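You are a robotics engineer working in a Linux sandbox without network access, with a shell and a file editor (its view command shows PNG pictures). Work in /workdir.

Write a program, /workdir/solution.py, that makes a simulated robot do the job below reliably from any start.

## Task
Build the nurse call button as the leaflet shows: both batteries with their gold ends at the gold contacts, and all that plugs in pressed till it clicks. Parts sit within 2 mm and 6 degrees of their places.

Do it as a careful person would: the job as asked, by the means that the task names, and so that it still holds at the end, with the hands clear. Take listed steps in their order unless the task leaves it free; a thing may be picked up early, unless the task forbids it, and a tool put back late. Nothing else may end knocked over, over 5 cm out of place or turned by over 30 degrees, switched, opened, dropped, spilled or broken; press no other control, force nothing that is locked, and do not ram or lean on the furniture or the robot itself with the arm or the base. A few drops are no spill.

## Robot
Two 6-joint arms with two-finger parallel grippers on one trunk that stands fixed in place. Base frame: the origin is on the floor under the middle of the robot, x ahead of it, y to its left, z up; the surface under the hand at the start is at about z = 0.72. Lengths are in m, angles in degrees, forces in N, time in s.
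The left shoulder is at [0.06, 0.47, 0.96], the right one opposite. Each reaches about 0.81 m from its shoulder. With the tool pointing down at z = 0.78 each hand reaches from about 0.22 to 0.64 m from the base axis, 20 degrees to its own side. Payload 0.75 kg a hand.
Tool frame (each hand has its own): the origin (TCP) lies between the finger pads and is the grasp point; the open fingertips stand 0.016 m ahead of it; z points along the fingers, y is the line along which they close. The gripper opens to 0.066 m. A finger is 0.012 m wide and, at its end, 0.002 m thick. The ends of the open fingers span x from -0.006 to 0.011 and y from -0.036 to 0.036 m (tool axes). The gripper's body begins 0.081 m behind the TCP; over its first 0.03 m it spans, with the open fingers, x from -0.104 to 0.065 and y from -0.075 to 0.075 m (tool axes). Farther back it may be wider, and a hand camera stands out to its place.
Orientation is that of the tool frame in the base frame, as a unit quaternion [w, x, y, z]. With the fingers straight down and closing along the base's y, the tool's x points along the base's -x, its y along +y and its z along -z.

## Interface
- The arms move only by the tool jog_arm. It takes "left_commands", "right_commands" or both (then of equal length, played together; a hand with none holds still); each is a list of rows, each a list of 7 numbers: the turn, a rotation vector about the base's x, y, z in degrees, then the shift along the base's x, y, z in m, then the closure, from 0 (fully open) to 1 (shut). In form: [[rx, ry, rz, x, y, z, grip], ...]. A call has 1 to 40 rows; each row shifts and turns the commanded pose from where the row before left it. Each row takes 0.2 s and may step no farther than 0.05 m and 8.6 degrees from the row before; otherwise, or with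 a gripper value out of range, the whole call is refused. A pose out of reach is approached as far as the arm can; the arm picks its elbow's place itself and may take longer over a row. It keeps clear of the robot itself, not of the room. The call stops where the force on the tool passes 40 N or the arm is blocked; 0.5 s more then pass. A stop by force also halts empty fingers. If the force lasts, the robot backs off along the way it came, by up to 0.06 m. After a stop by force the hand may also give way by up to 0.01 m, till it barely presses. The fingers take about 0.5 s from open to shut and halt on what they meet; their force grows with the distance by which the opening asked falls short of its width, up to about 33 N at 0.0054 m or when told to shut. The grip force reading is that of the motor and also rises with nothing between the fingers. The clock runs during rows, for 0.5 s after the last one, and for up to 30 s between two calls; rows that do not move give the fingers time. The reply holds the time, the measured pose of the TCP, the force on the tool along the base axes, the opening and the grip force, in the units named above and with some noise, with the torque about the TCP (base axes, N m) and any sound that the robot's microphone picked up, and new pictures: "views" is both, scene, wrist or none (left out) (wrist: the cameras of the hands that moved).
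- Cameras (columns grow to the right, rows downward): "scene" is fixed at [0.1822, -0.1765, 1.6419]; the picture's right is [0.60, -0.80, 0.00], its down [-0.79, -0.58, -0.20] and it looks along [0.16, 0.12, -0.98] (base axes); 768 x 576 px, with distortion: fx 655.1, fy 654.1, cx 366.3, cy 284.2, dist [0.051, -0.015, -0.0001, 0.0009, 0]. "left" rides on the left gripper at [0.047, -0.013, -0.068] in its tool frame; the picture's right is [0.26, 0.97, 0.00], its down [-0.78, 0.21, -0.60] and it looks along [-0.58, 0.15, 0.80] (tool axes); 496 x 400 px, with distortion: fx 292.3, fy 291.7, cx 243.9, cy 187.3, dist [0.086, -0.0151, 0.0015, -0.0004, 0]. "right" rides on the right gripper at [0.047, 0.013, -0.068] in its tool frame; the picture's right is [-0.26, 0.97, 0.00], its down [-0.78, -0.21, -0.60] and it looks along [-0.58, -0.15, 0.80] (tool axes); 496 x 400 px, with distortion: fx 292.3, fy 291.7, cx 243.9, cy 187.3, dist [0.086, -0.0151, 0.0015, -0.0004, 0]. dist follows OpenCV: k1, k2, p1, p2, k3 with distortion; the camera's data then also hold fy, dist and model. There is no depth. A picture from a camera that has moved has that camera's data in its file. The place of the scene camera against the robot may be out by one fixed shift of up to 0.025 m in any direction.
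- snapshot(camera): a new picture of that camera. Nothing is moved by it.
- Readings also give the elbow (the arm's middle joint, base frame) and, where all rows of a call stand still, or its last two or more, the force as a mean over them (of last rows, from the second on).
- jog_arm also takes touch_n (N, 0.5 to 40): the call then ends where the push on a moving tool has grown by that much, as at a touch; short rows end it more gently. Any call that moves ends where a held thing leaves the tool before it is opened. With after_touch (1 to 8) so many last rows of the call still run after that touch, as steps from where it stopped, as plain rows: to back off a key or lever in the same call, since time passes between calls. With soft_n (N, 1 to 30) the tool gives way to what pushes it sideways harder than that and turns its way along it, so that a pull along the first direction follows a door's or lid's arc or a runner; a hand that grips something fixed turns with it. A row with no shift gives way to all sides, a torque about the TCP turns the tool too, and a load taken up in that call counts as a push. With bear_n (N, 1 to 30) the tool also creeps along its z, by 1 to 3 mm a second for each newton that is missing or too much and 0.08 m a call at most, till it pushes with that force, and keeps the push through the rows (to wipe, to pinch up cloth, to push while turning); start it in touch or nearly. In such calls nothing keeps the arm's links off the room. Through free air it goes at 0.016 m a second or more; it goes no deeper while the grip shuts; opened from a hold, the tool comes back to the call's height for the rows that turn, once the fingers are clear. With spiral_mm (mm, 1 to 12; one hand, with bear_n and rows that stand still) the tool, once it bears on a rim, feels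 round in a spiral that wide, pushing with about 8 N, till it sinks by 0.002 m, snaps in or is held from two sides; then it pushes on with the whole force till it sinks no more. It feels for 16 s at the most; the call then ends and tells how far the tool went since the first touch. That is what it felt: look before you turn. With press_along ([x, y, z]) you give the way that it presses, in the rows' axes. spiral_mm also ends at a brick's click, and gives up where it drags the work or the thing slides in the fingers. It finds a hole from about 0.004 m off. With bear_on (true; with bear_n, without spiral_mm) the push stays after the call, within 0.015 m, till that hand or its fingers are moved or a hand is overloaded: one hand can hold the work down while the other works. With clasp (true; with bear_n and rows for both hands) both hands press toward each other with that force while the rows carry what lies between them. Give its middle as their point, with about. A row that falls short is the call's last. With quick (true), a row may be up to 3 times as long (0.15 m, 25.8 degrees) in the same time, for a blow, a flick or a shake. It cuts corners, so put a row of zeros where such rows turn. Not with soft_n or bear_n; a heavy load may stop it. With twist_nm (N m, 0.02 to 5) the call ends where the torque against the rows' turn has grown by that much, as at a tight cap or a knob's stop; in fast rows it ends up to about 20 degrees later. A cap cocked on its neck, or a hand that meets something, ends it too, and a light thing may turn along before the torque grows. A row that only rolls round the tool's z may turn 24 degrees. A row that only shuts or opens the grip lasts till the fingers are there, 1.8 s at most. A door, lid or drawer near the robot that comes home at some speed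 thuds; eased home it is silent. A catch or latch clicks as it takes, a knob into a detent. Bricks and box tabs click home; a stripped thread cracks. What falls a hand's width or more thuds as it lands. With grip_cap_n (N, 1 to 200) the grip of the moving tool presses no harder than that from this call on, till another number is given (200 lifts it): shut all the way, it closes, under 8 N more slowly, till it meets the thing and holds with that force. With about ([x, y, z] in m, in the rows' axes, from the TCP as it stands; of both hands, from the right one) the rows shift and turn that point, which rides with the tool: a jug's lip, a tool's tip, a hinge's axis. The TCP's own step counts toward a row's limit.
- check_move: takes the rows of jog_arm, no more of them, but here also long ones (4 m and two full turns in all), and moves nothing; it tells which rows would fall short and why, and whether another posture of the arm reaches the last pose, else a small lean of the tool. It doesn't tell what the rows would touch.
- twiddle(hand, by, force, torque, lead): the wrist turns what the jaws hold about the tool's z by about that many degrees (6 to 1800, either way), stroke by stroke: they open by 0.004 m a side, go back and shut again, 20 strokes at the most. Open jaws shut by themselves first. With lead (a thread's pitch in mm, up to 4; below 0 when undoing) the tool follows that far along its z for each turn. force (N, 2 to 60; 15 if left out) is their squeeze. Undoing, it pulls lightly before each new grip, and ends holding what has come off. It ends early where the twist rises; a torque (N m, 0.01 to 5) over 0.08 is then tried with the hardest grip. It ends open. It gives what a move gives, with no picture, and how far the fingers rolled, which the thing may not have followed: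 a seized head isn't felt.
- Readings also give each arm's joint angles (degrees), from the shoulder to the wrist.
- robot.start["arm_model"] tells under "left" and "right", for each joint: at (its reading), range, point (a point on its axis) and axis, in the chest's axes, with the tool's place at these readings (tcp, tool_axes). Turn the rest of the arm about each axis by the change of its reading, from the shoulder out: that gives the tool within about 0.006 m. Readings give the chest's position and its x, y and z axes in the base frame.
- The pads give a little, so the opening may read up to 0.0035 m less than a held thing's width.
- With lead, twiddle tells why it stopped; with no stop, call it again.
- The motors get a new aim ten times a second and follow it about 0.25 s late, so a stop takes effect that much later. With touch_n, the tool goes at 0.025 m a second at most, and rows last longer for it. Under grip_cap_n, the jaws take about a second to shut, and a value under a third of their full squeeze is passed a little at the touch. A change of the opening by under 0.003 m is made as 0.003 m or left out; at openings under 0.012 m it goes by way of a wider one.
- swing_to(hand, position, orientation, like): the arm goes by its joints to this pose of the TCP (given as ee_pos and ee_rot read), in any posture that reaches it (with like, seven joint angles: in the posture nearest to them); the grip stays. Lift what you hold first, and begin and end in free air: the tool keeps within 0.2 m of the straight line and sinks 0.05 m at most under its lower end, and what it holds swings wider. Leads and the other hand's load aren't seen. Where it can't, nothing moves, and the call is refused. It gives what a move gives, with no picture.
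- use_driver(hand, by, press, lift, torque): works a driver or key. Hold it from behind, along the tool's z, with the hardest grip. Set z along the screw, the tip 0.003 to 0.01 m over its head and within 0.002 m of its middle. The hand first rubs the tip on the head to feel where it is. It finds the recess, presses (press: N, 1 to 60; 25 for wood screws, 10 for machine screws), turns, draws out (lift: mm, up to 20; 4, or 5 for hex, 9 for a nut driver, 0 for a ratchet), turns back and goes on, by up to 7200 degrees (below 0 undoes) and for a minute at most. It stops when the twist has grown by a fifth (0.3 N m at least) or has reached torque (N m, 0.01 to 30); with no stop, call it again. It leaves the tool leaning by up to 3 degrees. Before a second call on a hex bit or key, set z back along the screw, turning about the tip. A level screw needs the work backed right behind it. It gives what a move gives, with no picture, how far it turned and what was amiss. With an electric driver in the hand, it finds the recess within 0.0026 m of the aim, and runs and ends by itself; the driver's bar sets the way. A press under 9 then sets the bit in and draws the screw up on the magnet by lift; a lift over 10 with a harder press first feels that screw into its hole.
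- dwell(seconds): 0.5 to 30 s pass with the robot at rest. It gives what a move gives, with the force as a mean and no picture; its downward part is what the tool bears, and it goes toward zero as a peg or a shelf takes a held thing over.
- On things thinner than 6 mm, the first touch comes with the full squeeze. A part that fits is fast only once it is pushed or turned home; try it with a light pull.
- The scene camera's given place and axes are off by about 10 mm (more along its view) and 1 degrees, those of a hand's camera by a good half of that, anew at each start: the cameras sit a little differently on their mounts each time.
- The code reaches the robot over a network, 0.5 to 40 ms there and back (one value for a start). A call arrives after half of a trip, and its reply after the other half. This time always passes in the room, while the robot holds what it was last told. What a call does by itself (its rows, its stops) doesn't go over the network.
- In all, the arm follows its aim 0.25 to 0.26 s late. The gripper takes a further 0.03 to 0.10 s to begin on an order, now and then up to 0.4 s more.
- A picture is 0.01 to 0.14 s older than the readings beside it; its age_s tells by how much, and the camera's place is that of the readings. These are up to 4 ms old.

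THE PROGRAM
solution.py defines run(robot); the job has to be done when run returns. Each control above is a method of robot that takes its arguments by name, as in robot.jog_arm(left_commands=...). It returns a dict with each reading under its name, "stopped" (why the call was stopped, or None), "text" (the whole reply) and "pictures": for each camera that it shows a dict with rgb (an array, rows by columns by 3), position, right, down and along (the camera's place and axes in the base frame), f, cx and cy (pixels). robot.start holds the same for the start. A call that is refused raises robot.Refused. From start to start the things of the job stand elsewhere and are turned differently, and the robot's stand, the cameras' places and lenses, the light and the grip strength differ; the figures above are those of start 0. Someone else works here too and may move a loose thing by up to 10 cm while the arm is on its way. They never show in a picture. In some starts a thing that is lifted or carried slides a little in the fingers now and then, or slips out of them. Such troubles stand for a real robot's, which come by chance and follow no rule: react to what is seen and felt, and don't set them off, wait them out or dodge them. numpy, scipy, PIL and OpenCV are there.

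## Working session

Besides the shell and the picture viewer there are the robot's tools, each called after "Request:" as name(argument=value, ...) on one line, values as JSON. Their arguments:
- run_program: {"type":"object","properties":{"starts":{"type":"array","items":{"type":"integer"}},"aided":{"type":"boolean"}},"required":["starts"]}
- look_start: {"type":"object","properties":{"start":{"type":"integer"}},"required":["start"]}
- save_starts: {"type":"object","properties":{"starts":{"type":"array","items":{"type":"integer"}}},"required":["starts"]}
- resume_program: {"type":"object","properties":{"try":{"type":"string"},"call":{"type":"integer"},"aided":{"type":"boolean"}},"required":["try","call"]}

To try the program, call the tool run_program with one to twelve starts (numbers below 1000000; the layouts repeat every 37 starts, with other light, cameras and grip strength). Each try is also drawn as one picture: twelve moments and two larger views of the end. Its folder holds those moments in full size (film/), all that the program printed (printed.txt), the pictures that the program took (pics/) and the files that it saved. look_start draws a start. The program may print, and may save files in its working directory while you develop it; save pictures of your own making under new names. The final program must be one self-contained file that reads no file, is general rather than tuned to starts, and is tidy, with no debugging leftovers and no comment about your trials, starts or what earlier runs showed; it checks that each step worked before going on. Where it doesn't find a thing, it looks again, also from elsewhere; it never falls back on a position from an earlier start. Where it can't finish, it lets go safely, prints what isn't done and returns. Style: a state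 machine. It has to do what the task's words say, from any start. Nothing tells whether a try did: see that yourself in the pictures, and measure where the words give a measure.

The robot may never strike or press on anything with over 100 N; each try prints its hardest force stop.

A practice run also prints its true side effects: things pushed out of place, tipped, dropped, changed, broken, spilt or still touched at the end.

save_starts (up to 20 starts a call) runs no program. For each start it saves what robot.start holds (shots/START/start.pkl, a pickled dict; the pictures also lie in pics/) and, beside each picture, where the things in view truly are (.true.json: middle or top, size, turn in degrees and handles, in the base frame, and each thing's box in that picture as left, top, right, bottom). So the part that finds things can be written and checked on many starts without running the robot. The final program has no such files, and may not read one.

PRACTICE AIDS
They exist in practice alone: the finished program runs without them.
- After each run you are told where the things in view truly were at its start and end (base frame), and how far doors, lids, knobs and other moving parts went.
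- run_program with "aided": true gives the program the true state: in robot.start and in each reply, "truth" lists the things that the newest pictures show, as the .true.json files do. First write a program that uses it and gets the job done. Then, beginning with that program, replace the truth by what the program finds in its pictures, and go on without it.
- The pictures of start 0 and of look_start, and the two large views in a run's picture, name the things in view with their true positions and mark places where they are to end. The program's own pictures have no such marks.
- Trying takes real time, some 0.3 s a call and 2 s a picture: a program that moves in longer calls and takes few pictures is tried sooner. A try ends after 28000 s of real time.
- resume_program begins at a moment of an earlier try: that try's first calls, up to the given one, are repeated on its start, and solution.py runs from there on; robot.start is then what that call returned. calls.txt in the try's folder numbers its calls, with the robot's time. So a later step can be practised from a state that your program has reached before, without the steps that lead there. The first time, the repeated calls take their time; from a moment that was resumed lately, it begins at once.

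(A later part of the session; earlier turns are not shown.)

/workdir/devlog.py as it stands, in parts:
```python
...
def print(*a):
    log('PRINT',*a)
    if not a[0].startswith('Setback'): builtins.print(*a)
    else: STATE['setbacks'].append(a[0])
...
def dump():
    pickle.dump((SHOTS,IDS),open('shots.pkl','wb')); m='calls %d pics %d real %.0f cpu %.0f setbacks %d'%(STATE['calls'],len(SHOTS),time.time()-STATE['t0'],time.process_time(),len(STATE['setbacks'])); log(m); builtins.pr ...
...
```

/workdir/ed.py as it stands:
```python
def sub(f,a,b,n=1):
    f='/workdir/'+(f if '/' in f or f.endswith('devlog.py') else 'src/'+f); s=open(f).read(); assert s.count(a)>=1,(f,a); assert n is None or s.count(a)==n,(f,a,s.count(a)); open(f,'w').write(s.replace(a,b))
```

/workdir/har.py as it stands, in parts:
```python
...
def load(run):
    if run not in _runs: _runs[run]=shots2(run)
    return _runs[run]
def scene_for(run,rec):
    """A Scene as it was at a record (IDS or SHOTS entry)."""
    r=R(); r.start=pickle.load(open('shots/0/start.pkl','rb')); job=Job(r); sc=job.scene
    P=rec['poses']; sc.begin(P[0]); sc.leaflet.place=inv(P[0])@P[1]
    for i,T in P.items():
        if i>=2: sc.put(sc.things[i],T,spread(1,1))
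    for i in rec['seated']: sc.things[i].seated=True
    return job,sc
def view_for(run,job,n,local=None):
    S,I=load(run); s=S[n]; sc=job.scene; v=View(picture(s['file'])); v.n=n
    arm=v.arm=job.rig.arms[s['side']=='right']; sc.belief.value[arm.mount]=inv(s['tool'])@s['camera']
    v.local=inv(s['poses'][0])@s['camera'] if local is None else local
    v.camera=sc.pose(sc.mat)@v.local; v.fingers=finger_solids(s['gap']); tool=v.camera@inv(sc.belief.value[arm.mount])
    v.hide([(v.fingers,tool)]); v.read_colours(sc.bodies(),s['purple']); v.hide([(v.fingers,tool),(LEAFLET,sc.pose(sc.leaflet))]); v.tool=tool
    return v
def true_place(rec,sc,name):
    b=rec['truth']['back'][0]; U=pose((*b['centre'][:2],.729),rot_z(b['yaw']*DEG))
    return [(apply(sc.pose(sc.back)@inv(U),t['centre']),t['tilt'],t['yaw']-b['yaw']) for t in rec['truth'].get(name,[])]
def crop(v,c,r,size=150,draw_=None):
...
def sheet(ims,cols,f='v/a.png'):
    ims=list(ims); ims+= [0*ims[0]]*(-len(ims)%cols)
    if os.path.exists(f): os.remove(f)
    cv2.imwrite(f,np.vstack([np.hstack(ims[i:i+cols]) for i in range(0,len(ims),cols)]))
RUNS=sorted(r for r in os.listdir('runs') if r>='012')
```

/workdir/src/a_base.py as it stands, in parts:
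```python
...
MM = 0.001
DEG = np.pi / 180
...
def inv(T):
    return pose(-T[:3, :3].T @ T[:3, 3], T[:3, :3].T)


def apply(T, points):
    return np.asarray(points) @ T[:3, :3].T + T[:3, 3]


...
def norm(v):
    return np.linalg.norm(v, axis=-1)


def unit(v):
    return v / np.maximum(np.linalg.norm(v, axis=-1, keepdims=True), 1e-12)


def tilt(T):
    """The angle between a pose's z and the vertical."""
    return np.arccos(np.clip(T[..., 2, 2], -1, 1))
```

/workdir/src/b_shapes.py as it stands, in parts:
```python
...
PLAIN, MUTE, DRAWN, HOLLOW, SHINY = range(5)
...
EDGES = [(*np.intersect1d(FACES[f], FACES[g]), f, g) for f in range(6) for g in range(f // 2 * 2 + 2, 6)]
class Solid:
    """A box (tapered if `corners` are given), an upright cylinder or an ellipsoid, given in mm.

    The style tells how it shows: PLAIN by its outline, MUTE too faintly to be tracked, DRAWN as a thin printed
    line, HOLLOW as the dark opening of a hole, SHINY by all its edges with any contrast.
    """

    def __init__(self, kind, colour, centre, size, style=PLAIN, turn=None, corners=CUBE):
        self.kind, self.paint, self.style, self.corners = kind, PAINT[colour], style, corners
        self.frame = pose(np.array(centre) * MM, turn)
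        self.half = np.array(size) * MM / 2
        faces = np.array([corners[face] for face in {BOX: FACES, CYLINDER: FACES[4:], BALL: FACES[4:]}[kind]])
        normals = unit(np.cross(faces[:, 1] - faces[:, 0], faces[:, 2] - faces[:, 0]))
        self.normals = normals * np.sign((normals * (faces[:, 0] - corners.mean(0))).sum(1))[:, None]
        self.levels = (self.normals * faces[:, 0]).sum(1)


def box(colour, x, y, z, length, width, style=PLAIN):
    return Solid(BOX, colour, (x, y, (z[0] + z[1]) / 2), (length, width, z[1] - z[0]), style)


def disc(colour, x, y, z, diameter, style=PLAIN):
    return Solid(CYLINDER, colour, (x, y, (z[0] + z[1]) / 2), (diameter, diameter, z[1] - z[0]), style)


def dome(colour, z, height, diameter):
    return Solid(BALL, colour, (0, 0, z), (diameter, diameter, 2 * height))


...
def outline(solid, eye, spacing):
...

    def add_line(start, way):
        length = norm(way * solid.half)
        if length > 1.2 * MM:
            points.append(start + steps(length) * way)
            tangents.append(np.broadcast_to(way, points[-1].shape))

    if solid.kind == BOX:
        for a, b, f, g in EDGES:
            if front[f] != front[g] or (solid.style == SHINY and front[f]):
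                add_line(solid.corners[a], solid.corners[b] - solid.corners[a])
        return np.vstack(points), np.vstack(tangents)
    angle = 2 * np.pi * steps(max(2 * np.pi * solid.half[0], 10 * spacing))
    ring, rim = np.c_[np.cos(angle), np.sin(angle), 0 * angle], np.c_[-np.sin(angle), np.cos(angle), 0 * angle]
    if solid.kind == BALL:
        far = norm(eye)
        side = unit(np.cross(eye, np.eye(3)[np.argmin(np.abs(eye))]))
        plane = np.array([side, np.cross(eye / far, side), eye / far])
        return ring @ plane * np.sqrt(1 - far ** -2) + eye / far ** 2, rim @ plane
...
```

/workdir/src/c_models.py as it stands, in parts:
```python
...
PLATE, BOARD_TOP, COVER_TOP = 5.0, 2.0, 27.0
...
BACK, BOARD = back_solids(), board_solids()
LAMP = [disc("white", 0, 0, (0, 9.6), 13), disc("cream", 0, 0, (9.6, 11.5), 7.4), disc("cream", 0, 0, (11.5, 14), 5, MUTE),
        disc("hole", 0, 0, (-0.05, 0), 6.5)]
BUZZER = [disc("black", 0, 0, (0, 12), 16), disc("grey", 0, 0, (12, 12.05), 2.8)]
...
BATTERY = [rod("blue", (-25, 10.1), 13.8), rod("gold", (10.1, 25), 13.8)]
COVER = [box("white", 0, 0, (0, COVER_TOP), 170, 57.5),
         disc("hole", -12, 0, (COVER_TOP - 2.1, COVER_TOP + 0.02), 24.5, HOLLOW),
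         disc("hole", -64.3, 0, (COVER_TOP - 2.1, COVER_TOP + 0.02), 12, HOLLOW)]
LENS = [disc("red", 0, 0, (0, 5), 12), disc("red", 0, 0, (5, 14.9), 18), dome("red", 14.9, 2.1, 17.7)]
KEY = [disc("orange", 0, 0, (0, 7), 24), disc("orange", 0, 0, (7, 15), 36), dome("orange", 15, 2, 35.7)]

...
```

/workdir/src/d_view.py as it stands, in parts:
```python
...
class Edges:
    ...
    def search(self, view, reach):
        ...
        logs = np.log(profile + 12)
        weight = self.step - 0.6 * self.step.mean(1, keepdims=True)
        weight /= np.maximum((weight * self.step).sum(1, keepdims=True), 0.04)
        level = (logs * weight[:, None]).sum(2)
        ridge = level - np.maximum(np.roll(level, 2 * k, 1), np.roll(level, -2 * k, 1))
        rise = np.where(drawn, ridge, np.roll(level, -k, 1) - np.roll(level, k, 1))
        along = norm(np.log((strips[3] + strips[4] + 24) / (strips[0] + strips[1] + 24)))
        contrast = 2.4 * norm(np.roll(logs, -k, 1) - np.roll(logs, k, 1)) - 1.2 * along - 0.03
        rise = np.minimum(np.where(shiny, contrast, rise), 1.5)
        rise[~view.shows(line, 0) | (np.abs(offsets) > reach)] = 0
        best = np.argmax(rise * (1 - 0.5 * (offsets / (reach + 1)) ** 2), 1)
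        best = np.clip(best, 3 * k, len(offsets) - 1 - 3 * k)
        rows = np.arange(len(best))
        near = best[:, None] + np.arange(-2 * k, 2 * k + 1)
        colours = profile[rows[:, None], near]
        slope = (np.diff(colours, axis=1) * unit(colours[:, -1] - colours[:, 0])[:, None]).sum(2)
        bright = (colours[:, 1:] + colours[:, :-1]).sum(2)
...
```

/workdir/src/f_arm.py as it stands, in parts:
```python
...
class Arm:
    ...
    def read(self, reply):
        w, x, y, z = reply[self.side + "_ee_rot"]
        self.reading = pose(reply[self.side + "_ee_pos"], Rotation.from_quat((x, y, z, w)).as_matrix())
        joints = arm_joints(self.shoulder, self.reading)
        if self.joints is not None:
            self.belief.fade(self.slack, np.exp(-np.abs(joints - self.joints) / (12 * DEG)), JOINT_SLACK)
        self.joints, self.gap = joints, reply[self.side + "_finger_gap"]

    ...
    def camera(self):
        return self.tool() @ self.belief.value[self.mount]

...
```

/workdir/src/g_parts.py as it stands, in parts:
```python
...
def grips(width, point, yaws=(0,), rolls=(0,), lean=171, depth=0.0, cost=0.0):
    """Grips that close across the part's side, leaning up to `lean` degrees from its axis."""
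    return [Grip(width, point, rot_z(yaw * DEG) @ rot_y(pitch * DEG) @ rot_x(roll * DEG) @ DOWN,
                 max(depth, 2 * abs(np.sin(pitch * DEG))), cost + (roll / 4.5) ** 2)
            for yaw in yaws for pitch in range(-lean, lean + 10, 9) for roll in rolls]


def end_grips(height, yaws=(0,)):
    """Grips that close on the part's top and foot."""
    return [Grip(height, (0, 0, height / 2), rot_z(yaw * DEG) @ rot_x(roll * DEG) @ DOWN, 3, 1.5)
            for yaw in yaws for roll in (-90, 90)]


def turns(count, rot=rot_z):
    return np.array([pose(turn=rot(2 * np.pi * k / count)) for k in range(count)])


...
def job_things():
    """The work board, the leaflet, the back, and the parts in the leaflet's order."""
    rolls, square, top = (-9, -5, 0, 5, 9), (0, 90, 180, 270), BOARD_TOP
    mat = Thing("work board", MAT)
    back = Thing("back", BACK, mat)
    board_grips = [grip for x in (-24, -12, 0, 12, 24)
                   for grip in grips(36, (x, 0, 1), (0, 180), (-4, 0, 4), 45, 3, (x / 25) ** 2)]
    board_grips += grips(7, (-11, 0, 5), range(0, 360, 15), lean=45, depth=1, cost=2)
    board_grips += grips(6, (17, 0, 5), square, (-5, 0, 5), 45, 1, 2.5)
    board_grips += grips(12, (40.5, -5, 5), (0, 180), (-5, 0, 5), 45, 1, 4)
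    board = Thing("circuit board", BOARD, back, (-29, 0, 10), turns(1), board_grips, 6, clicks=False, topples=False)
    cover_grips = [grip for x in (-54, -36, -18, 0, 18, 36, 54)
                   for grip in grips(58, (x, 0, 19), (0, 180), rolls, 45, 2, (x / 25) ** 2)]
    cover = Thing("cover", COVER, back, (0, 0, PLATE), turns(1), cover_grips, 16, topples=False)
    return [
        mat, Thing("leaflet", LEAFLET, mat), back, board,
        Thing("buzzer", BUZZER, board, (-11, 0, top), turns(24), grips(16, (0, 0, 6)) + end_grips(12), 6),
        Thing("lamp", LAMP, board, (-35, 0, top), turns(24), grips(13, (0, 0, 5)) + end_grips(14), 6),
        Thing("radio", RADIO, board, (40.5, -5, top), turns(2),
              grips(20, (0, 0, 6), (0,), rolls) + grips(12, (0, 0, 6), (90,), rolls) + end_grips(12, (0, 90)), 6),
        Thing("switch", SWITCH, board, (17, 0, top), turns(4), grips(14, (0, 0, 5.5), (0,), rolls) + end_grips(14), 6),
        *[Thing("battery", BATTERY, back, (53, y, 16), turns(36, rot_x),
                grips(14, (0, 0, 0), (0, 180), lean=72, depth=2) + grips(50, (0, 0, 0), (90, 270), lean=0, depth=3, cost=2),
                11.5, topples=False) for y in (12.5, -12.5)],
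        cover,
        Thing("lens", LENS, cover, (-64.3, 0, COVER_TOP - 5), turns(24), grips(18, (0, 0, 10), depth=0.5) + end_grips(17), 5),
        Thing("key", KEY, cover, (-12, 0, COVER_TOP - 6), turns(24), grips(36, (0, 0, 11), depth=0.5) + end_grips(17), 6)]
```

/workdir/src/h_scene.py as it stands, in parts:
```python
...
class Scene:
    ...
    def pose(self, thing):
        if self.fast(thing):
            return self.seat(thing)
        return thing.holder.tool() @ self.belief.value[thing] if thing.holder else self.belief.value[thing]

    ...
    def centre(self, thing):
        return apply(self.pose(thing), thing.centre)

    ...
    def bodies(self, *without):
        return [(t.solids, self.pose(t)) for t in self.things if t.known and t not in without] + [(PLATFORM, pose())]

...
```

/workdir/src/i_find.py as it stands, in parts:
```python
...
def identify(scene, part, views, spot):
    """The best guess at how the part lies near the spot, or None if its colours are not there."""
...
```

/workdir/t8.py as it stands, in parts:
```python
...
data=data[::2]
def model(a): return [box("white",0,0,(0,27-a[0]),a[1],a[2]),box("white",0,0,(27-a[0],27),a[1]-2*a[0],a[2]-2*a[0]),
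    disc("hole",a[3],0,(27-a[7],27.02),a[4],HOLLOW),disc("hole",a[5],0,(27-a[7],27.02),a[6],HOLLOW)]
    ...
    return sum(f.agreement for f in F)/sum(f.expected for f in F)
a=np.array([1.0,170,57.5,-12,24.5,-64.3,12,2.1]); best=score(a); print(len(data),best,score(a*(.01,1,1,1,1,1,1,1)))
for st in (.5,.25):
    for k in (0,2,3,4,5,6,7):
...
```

```bash
cd /workdir && python - <<'EOF'
s=open('t8.py').read()
s=s.replace('a[1]-2*a[0],a[2]-2*a[0])','164,52,MUTE)').replace("np.array([1.0,170,57.5","np.array([1.5,170,57.5").replace("(.5,.25)","(.5,.25,.12)")
open('t8.py','w').write(s)
EOF
OMP_NUM_THREADS=1 python t8.py
```

```text
23 0.6069908758664968 0.6984143547297214
[  0.5 170.   58.  -12.   24.5 -64.3  12.    2.1] 0.7155983658510949
[  0.5  170.    57.75 -12.    24.5  -64.55  12.     2.35] 0.7358893873988614
[  0.62 170.    57.75 -12.    24.5  -64.55  12.12   2.47] 0.7403436668532606
dz seated [-0.07  0.06  0.52]/workdir/src/b_shapes.py:118: RuntimeWarning: divide by zero encountered in divide
  o = -to_centre @ frame[:3, :3] / solid.half
/workdir/src/b_shapes.py:119: RuntimeWarning: divide by zero encountered in divide
  d = rays[near] @ frame[:3, :3] / solid.half + 1e-9
/workdir/src/b_shapes.py:120: RuntimeWarning: invalid value encountered in matmul
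  slope = solid.normals @ d.T
/workdir/src/b_shapes.py:121: RuntimeWarning: invalid value encountered in matmul
  meet = (solid.levels - solid.normals @ o)[:, None] / slope
/workdir/src/b_shapes.py:121: RuntimeWarning: invalid value encountered in divide
  meet = (solid.levels - solid.normals @ o)[:, None] / slope
```

```bash
cd /workdir && cat > e1.py <<'EOF'
from ed import sub
sub('c_models.py','''LAMP = [disc("white", 0, 0, (0, 9.6), 13), disc("cream", 0, 0, (9.6, 11.5), 7.4), disc("cream", 0, 0, (11.5, 14), 5, MUTE),
        disc("hole", 0, 0, (-0.05, 0), 6.5)]''','''LAMP = [disc("white", 0, 0, (0, 10), 13), dome("cream", 10.2, 4, 8.3), disc("hole", 0, 0, (-0.05, 0), 6.5)]''')
sub('c_models.py','''COVER = [box("white", 0, 0, (0, COVER_TOP), 170, 57.5),
         disc("hole", -12, 0, (COVER_TOP - 2.1, COVER_TOP + 0.02), 24.5, HOLLOW),
         disc("hole", -64.3, 0, (COVER_TOP - 2.1, COVER_TOP + 0.02), 12, HOLLOW)]
LENS = [disc("red", 0, 0, (0, 5), 12), disc("red", 0, 0, (5, 14.9), 18), dome("red", 14.9, 2.1, 17.7)]
KEY = [disc("orange", 0, 0, (0, 7), 24), disc("orange", 0, 0, (7, 15), 36), dome("orange", 15, 2, 35.7)]''','''COVER = [box("white", 0, 0, (0, COVER_TOP - 0.7), 170, 57.7),
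         disc("hole", -12, 0, (COVER_TOP - 2.4, COVER_TOP), 24.5, HOLLOW),
         disc("hole", -64.4, 0, (COVER_TOP - 2.4, COVER_TOP), 12.1, HOLLOW)]
LENS = [disc("red", 0, 0, (0, 5.4), 12), disc("red", 0, 0, (5.4, 13.9), 18), dome("red", 13.9, 3.1, 17.9)]
KEY = [disc("orange", 0, 0, (0, 6.8), 22.6), disc("orange", 0, 0, (6.8, 15.3), 36), dome("orange", 15.3, 1.7, 35.9)]''')
sub('g_parts.py','(-64.3, 0, COVER_TOP - 5)','(-64.3, 0, COVER_TOP - 5)')
sub('g_parts.py','(-12, 0, COVER_TOP - 6), turns(24), grips(36, (0, 0, 11), depth=0.5) + end_grips(17), 6)','(-12, 0, COVER_TOP - 5), turns(24), grips(36, (0, 0, 11), depth=0.5) + end_grips(17), 5)')
EOF
python e1.py; grep -n "spiral" exp*.py lib*.py | head -5; grep -h "v3[89] radio\|v4[0-3] radio\|deliver radio\|insert radio\|carry.*w20\|carry.*w12" runs/014_start4/log.txt runs/014_start10/log.txt | cut -c1-170; cat > t9.py <<'EOF'
from har import *
ims=[]
for run,ns in (('014_start4',(38,39,40,41,42,43)),('014_start10',(37,38,39,40,41,42))):
    S,I=load(run)
    for n in ns:
        job,sc=scene_for(run,S[n]); v=view_for(run,job,n); v.camera=S[n]['camera']; p=sc.things[6]
        ims.append(crop(v,sc.centre(p),.02,200,((p.solids,sc.pose(p)),sc.bodies(p)+[(v.fingers,S[n]['tool'])])))
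sheet(ims,6)
EOF
python t9.py
```

```text
 220    carry 2 cost 2.1 ('left', 'w20', 'z in part', array([-0.3,  0. , -1. ]), 'lean at pick 18') 0.3s
 228    v38 radio ok 63/63 s3.9 [ 0.2  1.4 -0.4] [ 2.9 -0.5 -0.3]
 230    v39 radio ok 62/78 s2.1 [-0.   0.4 -1. ] [ 0.9  0.2 -0.1]
 241 - deliver radio left #154 cpu 29 U[-214.3 -187.7   34.2] tilt 3 yaw 151 | err [-1.3 -0.7 -0.8] tilt 2 yaw -29  [ 0.7 -0.  -0.5] [ 0. -0. -0.]
 241    v40 radio BAD 46/46 s6.3 [ 1.2  1.9 -1.8] [ 5.2 -3.  -0. ]
 241    v40 radio ok 46/46 s2.4 [ 1.2  2.3 -3. ] [ 5.8 -3.2  0.1]
 241 - insert radio left #155 cpu 30   [-2.   0.   1.9] [ 0.  -6.7 -0.3]
 247    v41 radio ok 47/47 s0.7 [-0.   0.1 -0.3] [ 0.1  0.  -0.3]
 249    v42 radio ok 45/45 s1.4 [0.  0.1 1.5] [ 0.  -0.3  0.2]
 269    v43 radio ok 31/31 s1.9 [-0.   0.4  0.3] [-0.  -0.1  0.7]
 286    carry 2 cost 4.4 ('right', 'w12', 'z in part', array([-0.1, -0.3, -0.9]), 'lean at pick 19') 0.4s
 304    v38 radio ok 71/71 s2.4 [-0.2 -0.3 -0.3] [-1.2 -0.3  0. ]
 320 - deliver radio right #172 cpu 33 U[-193.4 -172.9   35.9] tilt 2 yaw -75 | err [ 1.6  0.1 -2.1] tilt 6 yaw -77  [-0.8 -0.  -0.2] [0.  0.1 0. ]
 320    v39 radio ok 48/48 s5.4 [-1.  -1.   1.8] [-4.1 -1.  -1.6]
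 320 - insert radio right #173 cpu 33   [-0.6 -1.  -2.1] [-0.3 -4.2  1.1]
 331    v40 radio ok 44/47 s2.0 [-0.1  0.1  1.5] [ 0.1  0.4 -0.3]
 332    v41 radio ok 46/48 s0.9 [ 0.1 -0.  -0.7] [-0.   0.1 -0.1]
 350    v42 radio ok 26/32 s2.1 [-0.  -0.2 -1.6] [-0.  -0.2  0.2]
 355    v43 radio ok 74/75 s2.2 [-0.4  0.4  2.4] [ 0.8  1.2 -2. ]
```

View /workdir/v/a.png

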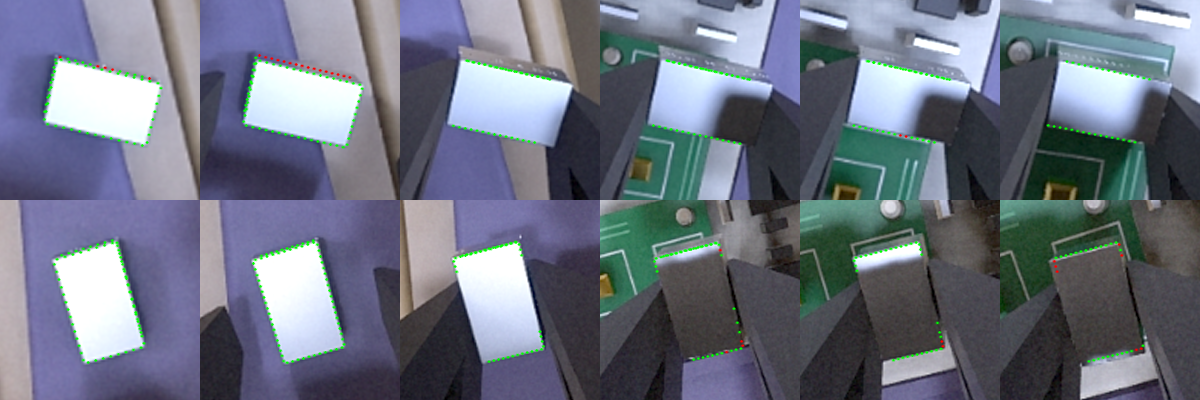

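```bash
cd /workdir && cat > e1.py <<'EOF'
from ed import sub
sub('b_shapes.py','''        for a, b, f, g in EDGES:
            if front[f] != front[g] or (solid.style == SHINY and front[f]):
''','''        broad = solid.normals @ unit(eye * solid.half) > 0.4
        for a, b, f, g in EDGES:
            if broad[f] or broad[g] if solid.style == SHINY else front[f] != front[g]:
''')
sub('b_shapes.py','SHINY by all its edges with any contrast.','SHINY by the edges of its broad faces, with any contrast.')
sub('d_view.py','rise = np.minimum(np.where(shiny, contrast, rise), 1.5)','rise = np.where(shiny, np.minimum(contrast, 0.8), np.minimum(rise, 1.5))')
EOF
python e1.py; OMP_NUM_THREADS=1 python t6.py | cut -c1-150; cat > t10.py <<'EOF'
from har import *
from multiprocessing import Pool
def one(run):
    S,I=load(run); out=[]; V={}
    for k,r in enumerate(I):
        if r['pose'] is None: continue
        job,sc=scene_for(run,r); p=sc.things[r['part']]
        if p.name in('cover','circuit board') and k%3: continue
        vs=[]
        for n,local in r['views']:
            if n not in V: V[n]=view_for(run,job,n,local)
            vs.append(V[n])
        g=identify(sc,p,vs,r['spot'])
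        if g is None: continue
        rec=dict(r); rec['truth']={**S[-1]['truth'],**r['truth']}; tp=true_place(rec,sc,p.name); c=apply(g.pose,p.centre)
        if not tp or (p.name=='battery' and len(tp)<2): continue
        t=min(tp,key=lambda t:norm(t[0]-c))
        out.append((run,k,p.name,len(vs),g.merit,norm((t[0]-c)[:2])/MM,norm((t[0]-r['spot'])[:2])/MM,tilt(g.pose)/DEG,t[1],norm(c-vs[0].camera[:3,3])/MM,apply(inv(sc.pose(sc.mat)),c)/MM))
    return out
with Pool(2) as P: O=sum(P.map(one,[r for r in RUNS if r[:3] in sys.argv[1:]],1),[])
pickle.dump(O,open('t10.pkl','wb'))
for name in sorted({o[2] for o in O}):
    for lab,f in (('far',lambda o:o[3]==1 and o[9]>200),('near',lambda o:o[3]==1 and o[9]<=200),('multi',lambda o:o[3]>1)):
        T=[o[4] for o in O if o[2]==name and f(o) and o[5]<10]; F=[o[4] for o in O if o[2]==name and f(o) and o[5]>25]
        print(f'{name[:7]:7} {lab:5} true {len(T):3}',np.percentile(T,(0,5,20,50)).round(2) if T else '',f'false {len(F):3}',np.percentile(F,(50,80,95,100)).round(2) if F else '')
EOF
time OMP_NUM_THREADS=1 python t10.py 014 015
```

```text
 6 battery t117 |    t0   m1.37 e5 |    t1   m1.06 e5 |    t1   m1.17 e3 (t27  -1.25) 0.6s
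25 key     t28  |    t28  m1.68 e3 (t150 -0.40) |    t27  m1.70 e3 (t152 -0.66) |    t27  m1.79 e4 (t136 -0.82) 2.6s
20 key     t29  |    t27  m1.77 e1 (t154 -0.31) |    t28  m1.86 e2 (t152 -0.46) |    t29  m1.81 e1 (t151 -0.46) 1.8s
33 key     t30  |    t29  m1.71 e3 (t152 -0.40) |    t28  m1.85 e2 (t152 -0.50) |    t29  m1.81 e3 (t151 -0.36) 2.6s
26 key     t31  |    t30  m1.68 e2 (t150 -0.35) |    t29  m1.68 e1 (t150 -0.43) |    t31  m1.79 e1 (t149 -0.35) 1.8s
32 key     t31  |    t35  m1.48 e2 (t147 -0.17) |    t30  m1.59 e2 (t150 -0.34) |    t32  m1.64 e2 (t148 -0.39) 1.6s
26 lamp    t0   |    t1   m1.64 e5 (t176 -0.87) |    t3   m1.16 e4 (t153 -0.57) |    t1   m0.90 e2 (t180 -0.46) 1.7s
15 lamp    t0   |    t2   m1.49 e3 (t175 -0.72) |    t2   m1.34 e1 (t179 -0.53) |    t2   m1.28 e1 (t42  -0.27) 1.4s
20 lamp    t0   |    t3   m1.33 e4 (t174 -0.89) |    t1   m0.96 e1 (t36  -0.55) |    t1   m1.27 e1 (t179 -0.67) 1.4s
 7 lamp    t90  |    t89  m1.48 e4 (t118 -0.94) |    t89  m1.09 e2 (t28  -0.49) |    t88  m1.38 e3 (t52  -1.30) 0.8s
11 lamp    t90  | XX t75  m0.93 e6 (t129 -0.47) | XX t72  m0.77 e4 (t110 -0.07) |    t89  m1.08 e0 (t42  -0.64) 2.1s
15 lens    t121 | XX t135 m1.58 e3 (t43  -0.55) | XX t138 m1.44 e3 (t40  -0.58) |    t126 m1.55 e2 (t27  -0.57) 2.2s
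26 lens    t90  |    t84  m1.65 e5 (t46  -0.82) |    t91  m1.50 e1 (t168 -0.65) |    t90  m1.50 e2 (t9   -0.70) 1.3s
11 lens    t90  |    t90  m1.54 e2 (t64  -0.49) |    t90  m1.79 e2 (t1   -0.31) |    t90  m1.60 e2 (t179 -0.67) 2.1s
 6 lens    t90  |    t90  m1.72 e1 (t40  -0.98) |    t92  m1.57 e2 (t169 -0.49) |    t90  m1.68 e2 (t113 -1.17) 1.4s
30 lens    t90  | XX t122 m1.08 e5 (t69  -0.07) |    t90  m1.51 e3 (t0   -0.06) |    t90  m1.23 e3 (t1   -0.45) 1.8s
30 radio   t0   |    t0   m1.64 e1 [ 0.  0. -1.  0.] |    t0   m1.27 e2 [ 0.  0. -3.  0.] |    t0   m1.53 e3 [ 0.  -0.9 -2.9 -0.7] 0.8s
 6 radio   t0   |    t0   m1.65 e3 [ 0.  0. -1.  0.] |    t0   m1.54 e3 [ 0.  0. -3.  0.] |    t0   m1.11 e4 [ 0.  -0.9 -2.9 -0.8] 0.9s
11 radio   t0   |    t0   m1.69 e3 [ 0.  0. -1.  0.] |    t1   m1.59 e3 [ 0.  0. -3.  0.] |    t1   m1.30 e3 [ 0.  -0.8 -2.9 -0.8] 1.2s
20 radio   t0   |    t0   m1.70 e3 [ 0.  0. -1.  0.] |    t0   m1.50 e3 [ 0.  0. -3.  0.] |    t1   m1.56 e3 [ 0.  -0.8 -3.  -0.8] 1.0s
15 radio   t0   |    t0   m1.73 e0 [ 0.  0. -1.  0.] |    t0   m1.69 e1 [ 0.  0. -3.  0.] |    t0   m1.66 e1 [ 0.  -0.9 -3.  -0.7] 1.3s
26 radio   t0   |    t2   m0.70 e26 [ 0.  0. -1.  0.] | XX t72  m-0.30 e23 [ 0.   0.   0.  -1.4] |    t1   m0.32 e27 [ 0.  0. -2.  0.] 0.5s
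29 radio   t180 |    t179 m1.63 e5 [0. 0. 1. 0.] |    t169 m1.18 e1 [0.  0.  1.1 0. ] | XX t158 m1.25 e3 [ 0.  -0.9  1.1  0. ] 1.0s
 1 radio   t39  |    t37  m1.31 e2 [ 0.  0. -1.  0.] |    t37  m1.30 e2 [ 0.   0.  -2.5  0. ] |    t38  m1.54 e2 [ 0.  -0.9 -2.9 -0.8] 1.2s
32 radio   t90  | XX t0   m1.44 e1 [ 0.   0.  -0.9  0. ] | XX t1   m1.36 e1 [ 0.   0.  -2.6  0. ] |    t91  m1.26 e2 [ 0.  -0.6 -2.6  1. ] 0.8s
25 radio   t90  | XX t1   m0.47 e7 [ 0.  0. -1.  0.] |    t89  m1.17 e2 [ 0.  -0.7 -2.8  0.9] | XX t0   m1.19 e2 [ 0.   0.  -2.9  0. ] 1.1s
 7 radio   t90  | XX t2   m1.39 e3 [ 0.  0. -1.  0.] | XX t1   m1.13 e2 [ 0.   0.  -2.9  0. ] |    t91  m1.05 e2 [ 0.  -0.8 -2.7  0.7] 0.8s
33 radio   t90  | XX t3   m1.51 e2 [ 0.   0.  -0.9  0. ] |    t90  m1.34 e2 [ 0.   0.7 -2.9  0. ] | XX t1   m1.42 e2 [ 0.   0.  -2.9  0. ] 0.8s
battery far   true  57 [0.53 0.91 1.22 1.39] false  38 [-0.79 -0.43  0.17  0.75]
battery near  true   6 [0.99 1.03 1.15 1.33] false   5 [-0.49 -0.36  0.02  0.15]
battery multi true   3 [1.09 1.1  1.13 1.2 ] false   0 
buzzer  far   true  27 [0.08 0.85 1.26 1.53] false 109 [-0.4  -0.12  0.29  0.77]
buzzer  near  true  12 [0.22 0.36 0.62 1.06] false  44 [-0.53 -0.31  0.05  0.24]
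buzzer  multi true   0  false   0 
circuit far   true  18 [1.36 1.49 1.9  2.03] false   0 
circuit near  true   0  false   0 
circuit multi true   3 [1.88 1.89 1.9  1.94] false   0 
cover   far   true   4 [1.21 1.21 1.23 1.3 ] false   0 
cover   near  true   0  false   0 
cover   multi true   1 [1.71 1.71 1.71 1.71] false   0 
key     far   true  26 [0.74 1.5  1.83 2.07] false   0 
key     near  true   6 [2.01 2.02 2.05 2.31] false   0 
key     multi true   6 [1.64 1.67 1.74 1.8 ] false   0 
lamp    far   true  21 [0.38 0.51 1.09 1.36] false 117 [0.02 0.23 0.56 0.81]
lamp    near  true   6 [1.44 1.46 1.51 1.73] false  43 [0.03 0.15 0.48 0.72]
lamp    multi true   5 [0.81 0.83 0.89 1.05] false   0 
lens    far   true  21 [0.8  1.06 1.92 2.19] false   0 
lens    near  true   7 [1.97 1.97 1.98 2.01] false   1 [-0.45 -0.45 -0.45 -0.45]
lens    multi true   5 [1.21 1.22 1.25 1.5 ] false   0 
radio   far   true  10 [1.1  1.11 1.14 1.46] false  69 [0.43 0.6  0.87 0.97]
radio   near  true   5 [1.49 1.5  1.51 1.52] false  25 [0.19 0.39 0.52 0.7 ]
radio   multi true  15 [0.97 1.03 1.26 1.41] false   1 [-0.31 -0.31 -0.31 -0.31]
switch  far   true  32 [0.65 0.97 1.3  1.65] false  39 [-0.65 -0.44 -0.11 -0.03]
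switch  near  true   7 [1.17 1.22 1.34 1.5 ] false  37 [-1.27 -1.03 -0.47 -0.34]
switch  multi true   0  false   0 
real	4m19.433s
user	8m12.883s
sys	0m3.423s
```

```bash
cd /workdir && wc -l src/*.py && cat build.sh && ls runs | tail -20 && cat src/a_base.py src/b_shapes.py
```

```text
   75 src/a_base.py
  173 src/b_shapes.py
   88 src/c_models.py
  204 src/d_view.py
   62 src/e_belief.py
  233 src/f_arm.py
   73 src/g_parts.py
  143 src/h_scene.py
  234 src/i_find.py
  226 src/j_plan.py
  343 src/k_job.py
 1854 total
#!/bin/bash
cd /workdir; cat src/[a-y]_*.py devlog.py "$@" > solution.py; python -m py_compile solution.py && echo built
013_start25
013_start26
013_start29
013_start32
013_start33
014_start0
014_start10
014_start4
015_start1
015_start11
015_start15
015_start20
015_start25
015_start26
015_start29
015_start30
015_start32
015_start33
015_start6
015_start7
import functools
import itertools

import cv2
import numpy as np
from scipy.spatial.transform import Rotation

MM = 0.001
DEG = np.pi / 180
UP = np.array([0.0, 0.0, 1.0])


# ---------------------------------------------------------------- poses (4 x 4 matrices)

def pose(place=(0, 0, 0), turn=None):
    T = np.eye(4)
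    T[:3, 3] = place
    if turn is not None:
        T[:3, :3] = turn
    return T


def rotation(vector):
    return cv2.Rodrigues(np.asarray(vector, float))[0]


def rot_x(angle):
    return rotation((angle, 0, 0))


def rot_y(angle):
    return rotation((0, angle, 0))


def rot_z(angle):
    return rotation((0, 0, angle))


def rotvec(R):
    return Rotation.from_matrix(R[:3, :3]).as_rotvec()


def inv(T):
    return pose(-T[:3, :3].T @ T[:3, 3], T[:3, :3].T)


def apply(T, points):
    return np.asarray(points) @ T[:3, :3].T + T[:3, 3]


def nudge(T, step):
    """T shifted by step[:3] and turned about its own origin by step[3:], in the outer frame's axes."""
    return pose(T[:3, 3] + step[:3], rotation(step[3:]) @ T[:3, :3])


def raised(T, height):
    return pose(T[:3, 3] + UP * height, T[:3, :3])


def gap(A, B):
    """The step that nudges B onto A."""
    return np.r_[A[:3, 3] - B[:3, 3], rotvec(A[:3, :3] @ B[:3, :3].T)]


def norm(v):
    return np.linalg.norm(v, axis=-1)


def unit(v):
    return v / np.maximum(np.linalg.norm(v, axis=-1, keepdims=True), 1e-12)


def tilt(T):
    """The angle between a pose's z and the vertical."""
    return np.arccos(np.clip(T[..., 2, 2], -1, 1))


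# ---------------------------------------------------------------- shapes

# Each paint's usual colour, then its tints against the work board's: the least and most brightness, red against
# green with its spread, blue against yellow with its spread.
COLOURS = {
    "purple": ((84, 78, 142), (-1.3, 0.6, 0.00, 0.045, 0.00, 0.07)),
    "table": ((160, 130, 118), (-1.2, 1.0, 0.10, 0.035, -0.63, 0.07)),
    "white": ((165, 166, 182), (-0.4, 1.4, -0.04, 0.05, -0.35, 0.10)),
    "cream": ((160, 155, 145), (-0.5, 1.2, -0.02, 0.06, -0.48, 0.11)),
    "grey": ((95, 95, 104), (-1.2, 1.5, -0.03, 0.06, -0.38, 0.12)),
    "black": ((26, 26, 33), (-4.0, -0.7, -0.05, 0.07, -0.28, 0.11)),
    "hole": ((30, 30, 45), (-4.0, -0.3, -0.03, 0.30, -0.30, 0.30)),
    "green": ((22, 92, 60), (-1.5, 0.5, -0.95, 0.28, -0.29, 0.15)),
    "gold": ((125, 92, 22), (-1.3, 0.9, 0.24, 0.10, -1.50, 0.30)),
    "blue": ((22, 50, 140), (-1.6, 0.5, -0.45, 0.18, 0.58, 0.22)),
    "red": ((140, 20, 28), (-1.9, 0.3, 1.45, 0.40, -1.10, 0.32)),
    "orange": ((175, 78, 18), (-1.4, 0.5, 0.67, 0.14, -1.85, 0.42)),
}
PAINT = {name: k for k, name in enumerate(COLOURS)}
LOG_COLOUR = np.log(np.array([colour for colour, _ in COLOURS.values()]) + 12)
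TINTS = np.array([tint for _, tint in COLOURS.values()], np.float32)
BOX, CYLINDER, BALL = range(3)
PLAIN, MUTE, DRAWN, HOLLOW, SHINY = range(5)
CUBE = np.array([(x, y, z) for x in (-1, 1) for y in (-1, 1) for z in (-1, 1)], float)
FACES = [np.flatnonzero(CUBE[:, axis] == side) for axis in range(3) for side in (-1, 1)]
EDGES = [(*np.intersect1d(FACES[f], FACES[g]), f, g) for f in range(6) for g in range(f // 2 * 2 + 2, 6)]


class Solid:
    """A box (tapered if `corners` are given), an upright cylinder or an ellipsoid, given in mm.

    The style tells how it shows: PLAIN by its outline, MUTE too faintly to be tracked, DRAWN as a thin printed
    line, HOLLOW as the dark opening of a hole, SHINY by the edges of its broad faces, with any contrast.
    """

    def __init__(self, kind, colour, centre, size, style=PLAIN, turn=None, corners=CUBE):
        self.kind, self.paint, self.style, self.corners = kind, PAINT[colour], style, corners
        self.frame = pose(np.array(centre) * MM, turn)
        self.half = np.array(size) * MM / 2
        faces = np.array([corners[face] for face in {BOX: FACES, CYLINDER: FACES[4:], BALL: FACES[4:]}[kind]])
        normals = unit(np.cross(faces[:, 1] - faces[:, 0], faces[:, 2] - faces[:, 0]))
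        self.normals = normals * np.sign((normals * (faces[:, 0] - corners.mean(0))).sum(1))[:, None]
        self.levels = (self.normals * faces[:, 0]).sum(1)


def box(colour, x, y, z, length, width, style=PLAIN):
    return Solid(BOX, colour, (x, y, (z[0] + z[1]) / 2), (length, width, z[1] - z[0]), style)


def disc(colour, x, y, z, diameter, style=PLAIN):
    return Solid(CYLINDER, colour, (x, y, (z[0] + z[1]) / 2), (diameter, diameter, z[1] - z[0]), style)


def dome(colour, z, height, diameter):
    return Solid(BALL, colour, (0, 0, z), (diameter, diameter, 2 * height))


def wedge(colour, corners, style=PLAIN):
    low, high = corners.min(0), corners.max(0)
    return Solid(BOX, colour, (low + high) / 2, high - low, style, corners=(2 * corners - low - high) / (high - low))


def outline(solid, eye, spacing):
    """Points and tangents, in the solid's unit coordinates, on the edges and limbs that `eye` may see."""
    eye = apply(inv(solid.frame), eye) / solid.half
    front = solid.normals @ eye > solid.levels
    points, tangents = [np.zeros((0, 3))], [np.zeros((0, 3))]

    def steps(length):
        n = int(np.clip(length / spacing, 1, 60))
        return (np.arange(n)[:, None] + 0.5) / n

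    def add_line(start, way):
        length = norm(way * solid.half)
        if length > 1.2 * MM:
            points.append(start + steps(length) * way)
            tangents.append(np.broadcast_to(way, points[-1].shape))

    if solid.kind == BOX:
        broad = solid.normals @ unit(eye * solid.half) > 0.4
        for a, b, f, g in EDGES:
            if broad[f] or broad[g] if solid.style == SHINY else front[f] != front[g]:
                add_line(solid.corners[a], solid.corners[b] - solid.corners[a])
        return np.vstack(points), np.vstack(tangents)
    angle = 2 * np.pi * steps(max(2 * np.pi * solid.half[0], 10 * spacing))
    ring, rim = np.c_[np.cos(angle), np.sin(angle), 0 * angle], np.c_[-np.sin(angle), np.cos(angle), 0 * angle]
    if solid.kind == BALL:
        far = norm(eye)
        side = unit(np.cross(eye, np.eye(3)[np.argmin(np.abs(eye))]))
        plane = np.array([side, np.cross(eye / far, side), eye / far])
        return ring @ plane * np.sqrt(1 - far ** -2) + eye / far ** 2, rim @ plane
    for end, seen in zip((-1, 1), front):
        keep = ((ring @ eye > 1) != seen) != (solid.style == HOLLOW)
        points.append(ring[keep] + end * UP)
        tangents.append(rim[keep])
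    far = norm(eye[:2])
    if far > 1 and solid.style != HOLLOW:
        for a in np.arctan2(eye[1], eye[0]) + np.array([-1, 1]) * np.arccos(1 / far):
            add_line(np.array([np.cos(a), np.sin(a), -1]), 2 * UP)
    return np.vstack(points), np.vstack(tangents)


def cast(bodies, eye, rays):
    """For each unit ray from `eye`: how far the first solid is, its paint and its body's number.

    A body is a list of solids with a pose.
    """
    depth = np.full(len(rays), np.inf)
    paint, owner = np.full(len(rays), -1), np.full(len(rays), -1)
    for number, (solids, T) in enumerate(bodies):
        for solid in solids:
            frame = T @ solid.frame
            to_centre = frame[:3, 3] - eye
            near = np.flatnonzero(to_centre @ to_centre - (rays @ to_centre) ** 2 < solid.half @ solid.half)
            if solid.style == DRAWN or not len(near):
                continue
            o = -to_centre @ frame[:3, :3] / solid.half
            d = rays[near] @ frame[:3, :3] / solid.half + 1e-9
            slope = solid.normals @ d.T
            meet = (solid.levels - solid.normals @ o)[:, None] / slope
            enter, leave = np.where(slope < 0, meet, 0).max(0), np.where(slope > 0, meet, np.inf).min(0)
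            if solid.kind != BOX:
                o, d = o[:solid.kind + 1], d[:, :solid.kind + 1]
                a, b = (d * d).sum(1), d @ o
                root = np.sqrt(np.maximum(b * b - a * (o @ o - 1), 0))
                first, last = (-b - root) / a, (-b + root) / a
                if solid.style == HOLLOW:
                    leave = np.where((first < enter) & (last > leave), leave, 0)
                else:
                    enter, leave = np.maximum(enter, first), np.minimum(leave, last)
            hit = (enter < leave) & (enter < depth[near])
            depth[near[hit]], paint[near[hit]], owner[near[hit]] = enter[hit], solid.paint, number
    return depth, paint, owner


def distances(bodies, points, within=0.02):
    """How far each point is from the bodies, negative inside; exact up to `within`."""
    result = np.full(len(points), within)
    low, high = points.min(0) - within, points.max(0) + within
    for solids, T in bodies:
        for solid in solids:
            frame = T @ solid.frame
            extent = np.abs(frame[:3, :3]) @ solid.half
            if solid.style in (DRAWN, HOLLOW) or (frame[:3, 3] + extent < low).any() or (frame[:3, 3] - extent > high).any():
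                continue
            p = np.abs((points - frame[:3, 3]) @ frame[:3, :3])
            if solid.kind == BALL:
                far = norm(p / solid.half)
                result = np.minimum(result, (far - 1) * far / np.maximum(norm(p / solid.half ** 2), 1e-9))
                continue
            out = p - solid.half if solid.kind == BOX else np.c_[norm(p[:, :2]), p[:, 2]] - solid.half[1:]
            result = np.minimum(result, norm(np.maximum(out, 0)) + np.minimum(out.max(1), 0))
    return result


def skin(solids, spacing):
    """Points spread over the solids' surfaces."""
    points = []
    for solid in solids:
        if solid.style in (DRAWN, HOLLOW):
            continue
        grid = np.meshgrid(*[np.linspace(-1, 1, int(2 * half / spacing) + 2) for half in solid.half])
        p = np.stack(grid, -1).reshape(-1, 3)
        p = p[np.abs(p).max(1) == 1]
        if solid.kind == BOX:
            p = ((1 + p[:, None] * CUBE) / 2).prod(2) @ solid.corners
        else:
            bent = p[:, :solid.kind + 1]
            bent[:] = unit(bent) * np.abs(bent).max(1, keepdims=True)
        points.append(apply(solid.frame, p * solid.half))
    return np.vstack(points)
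```

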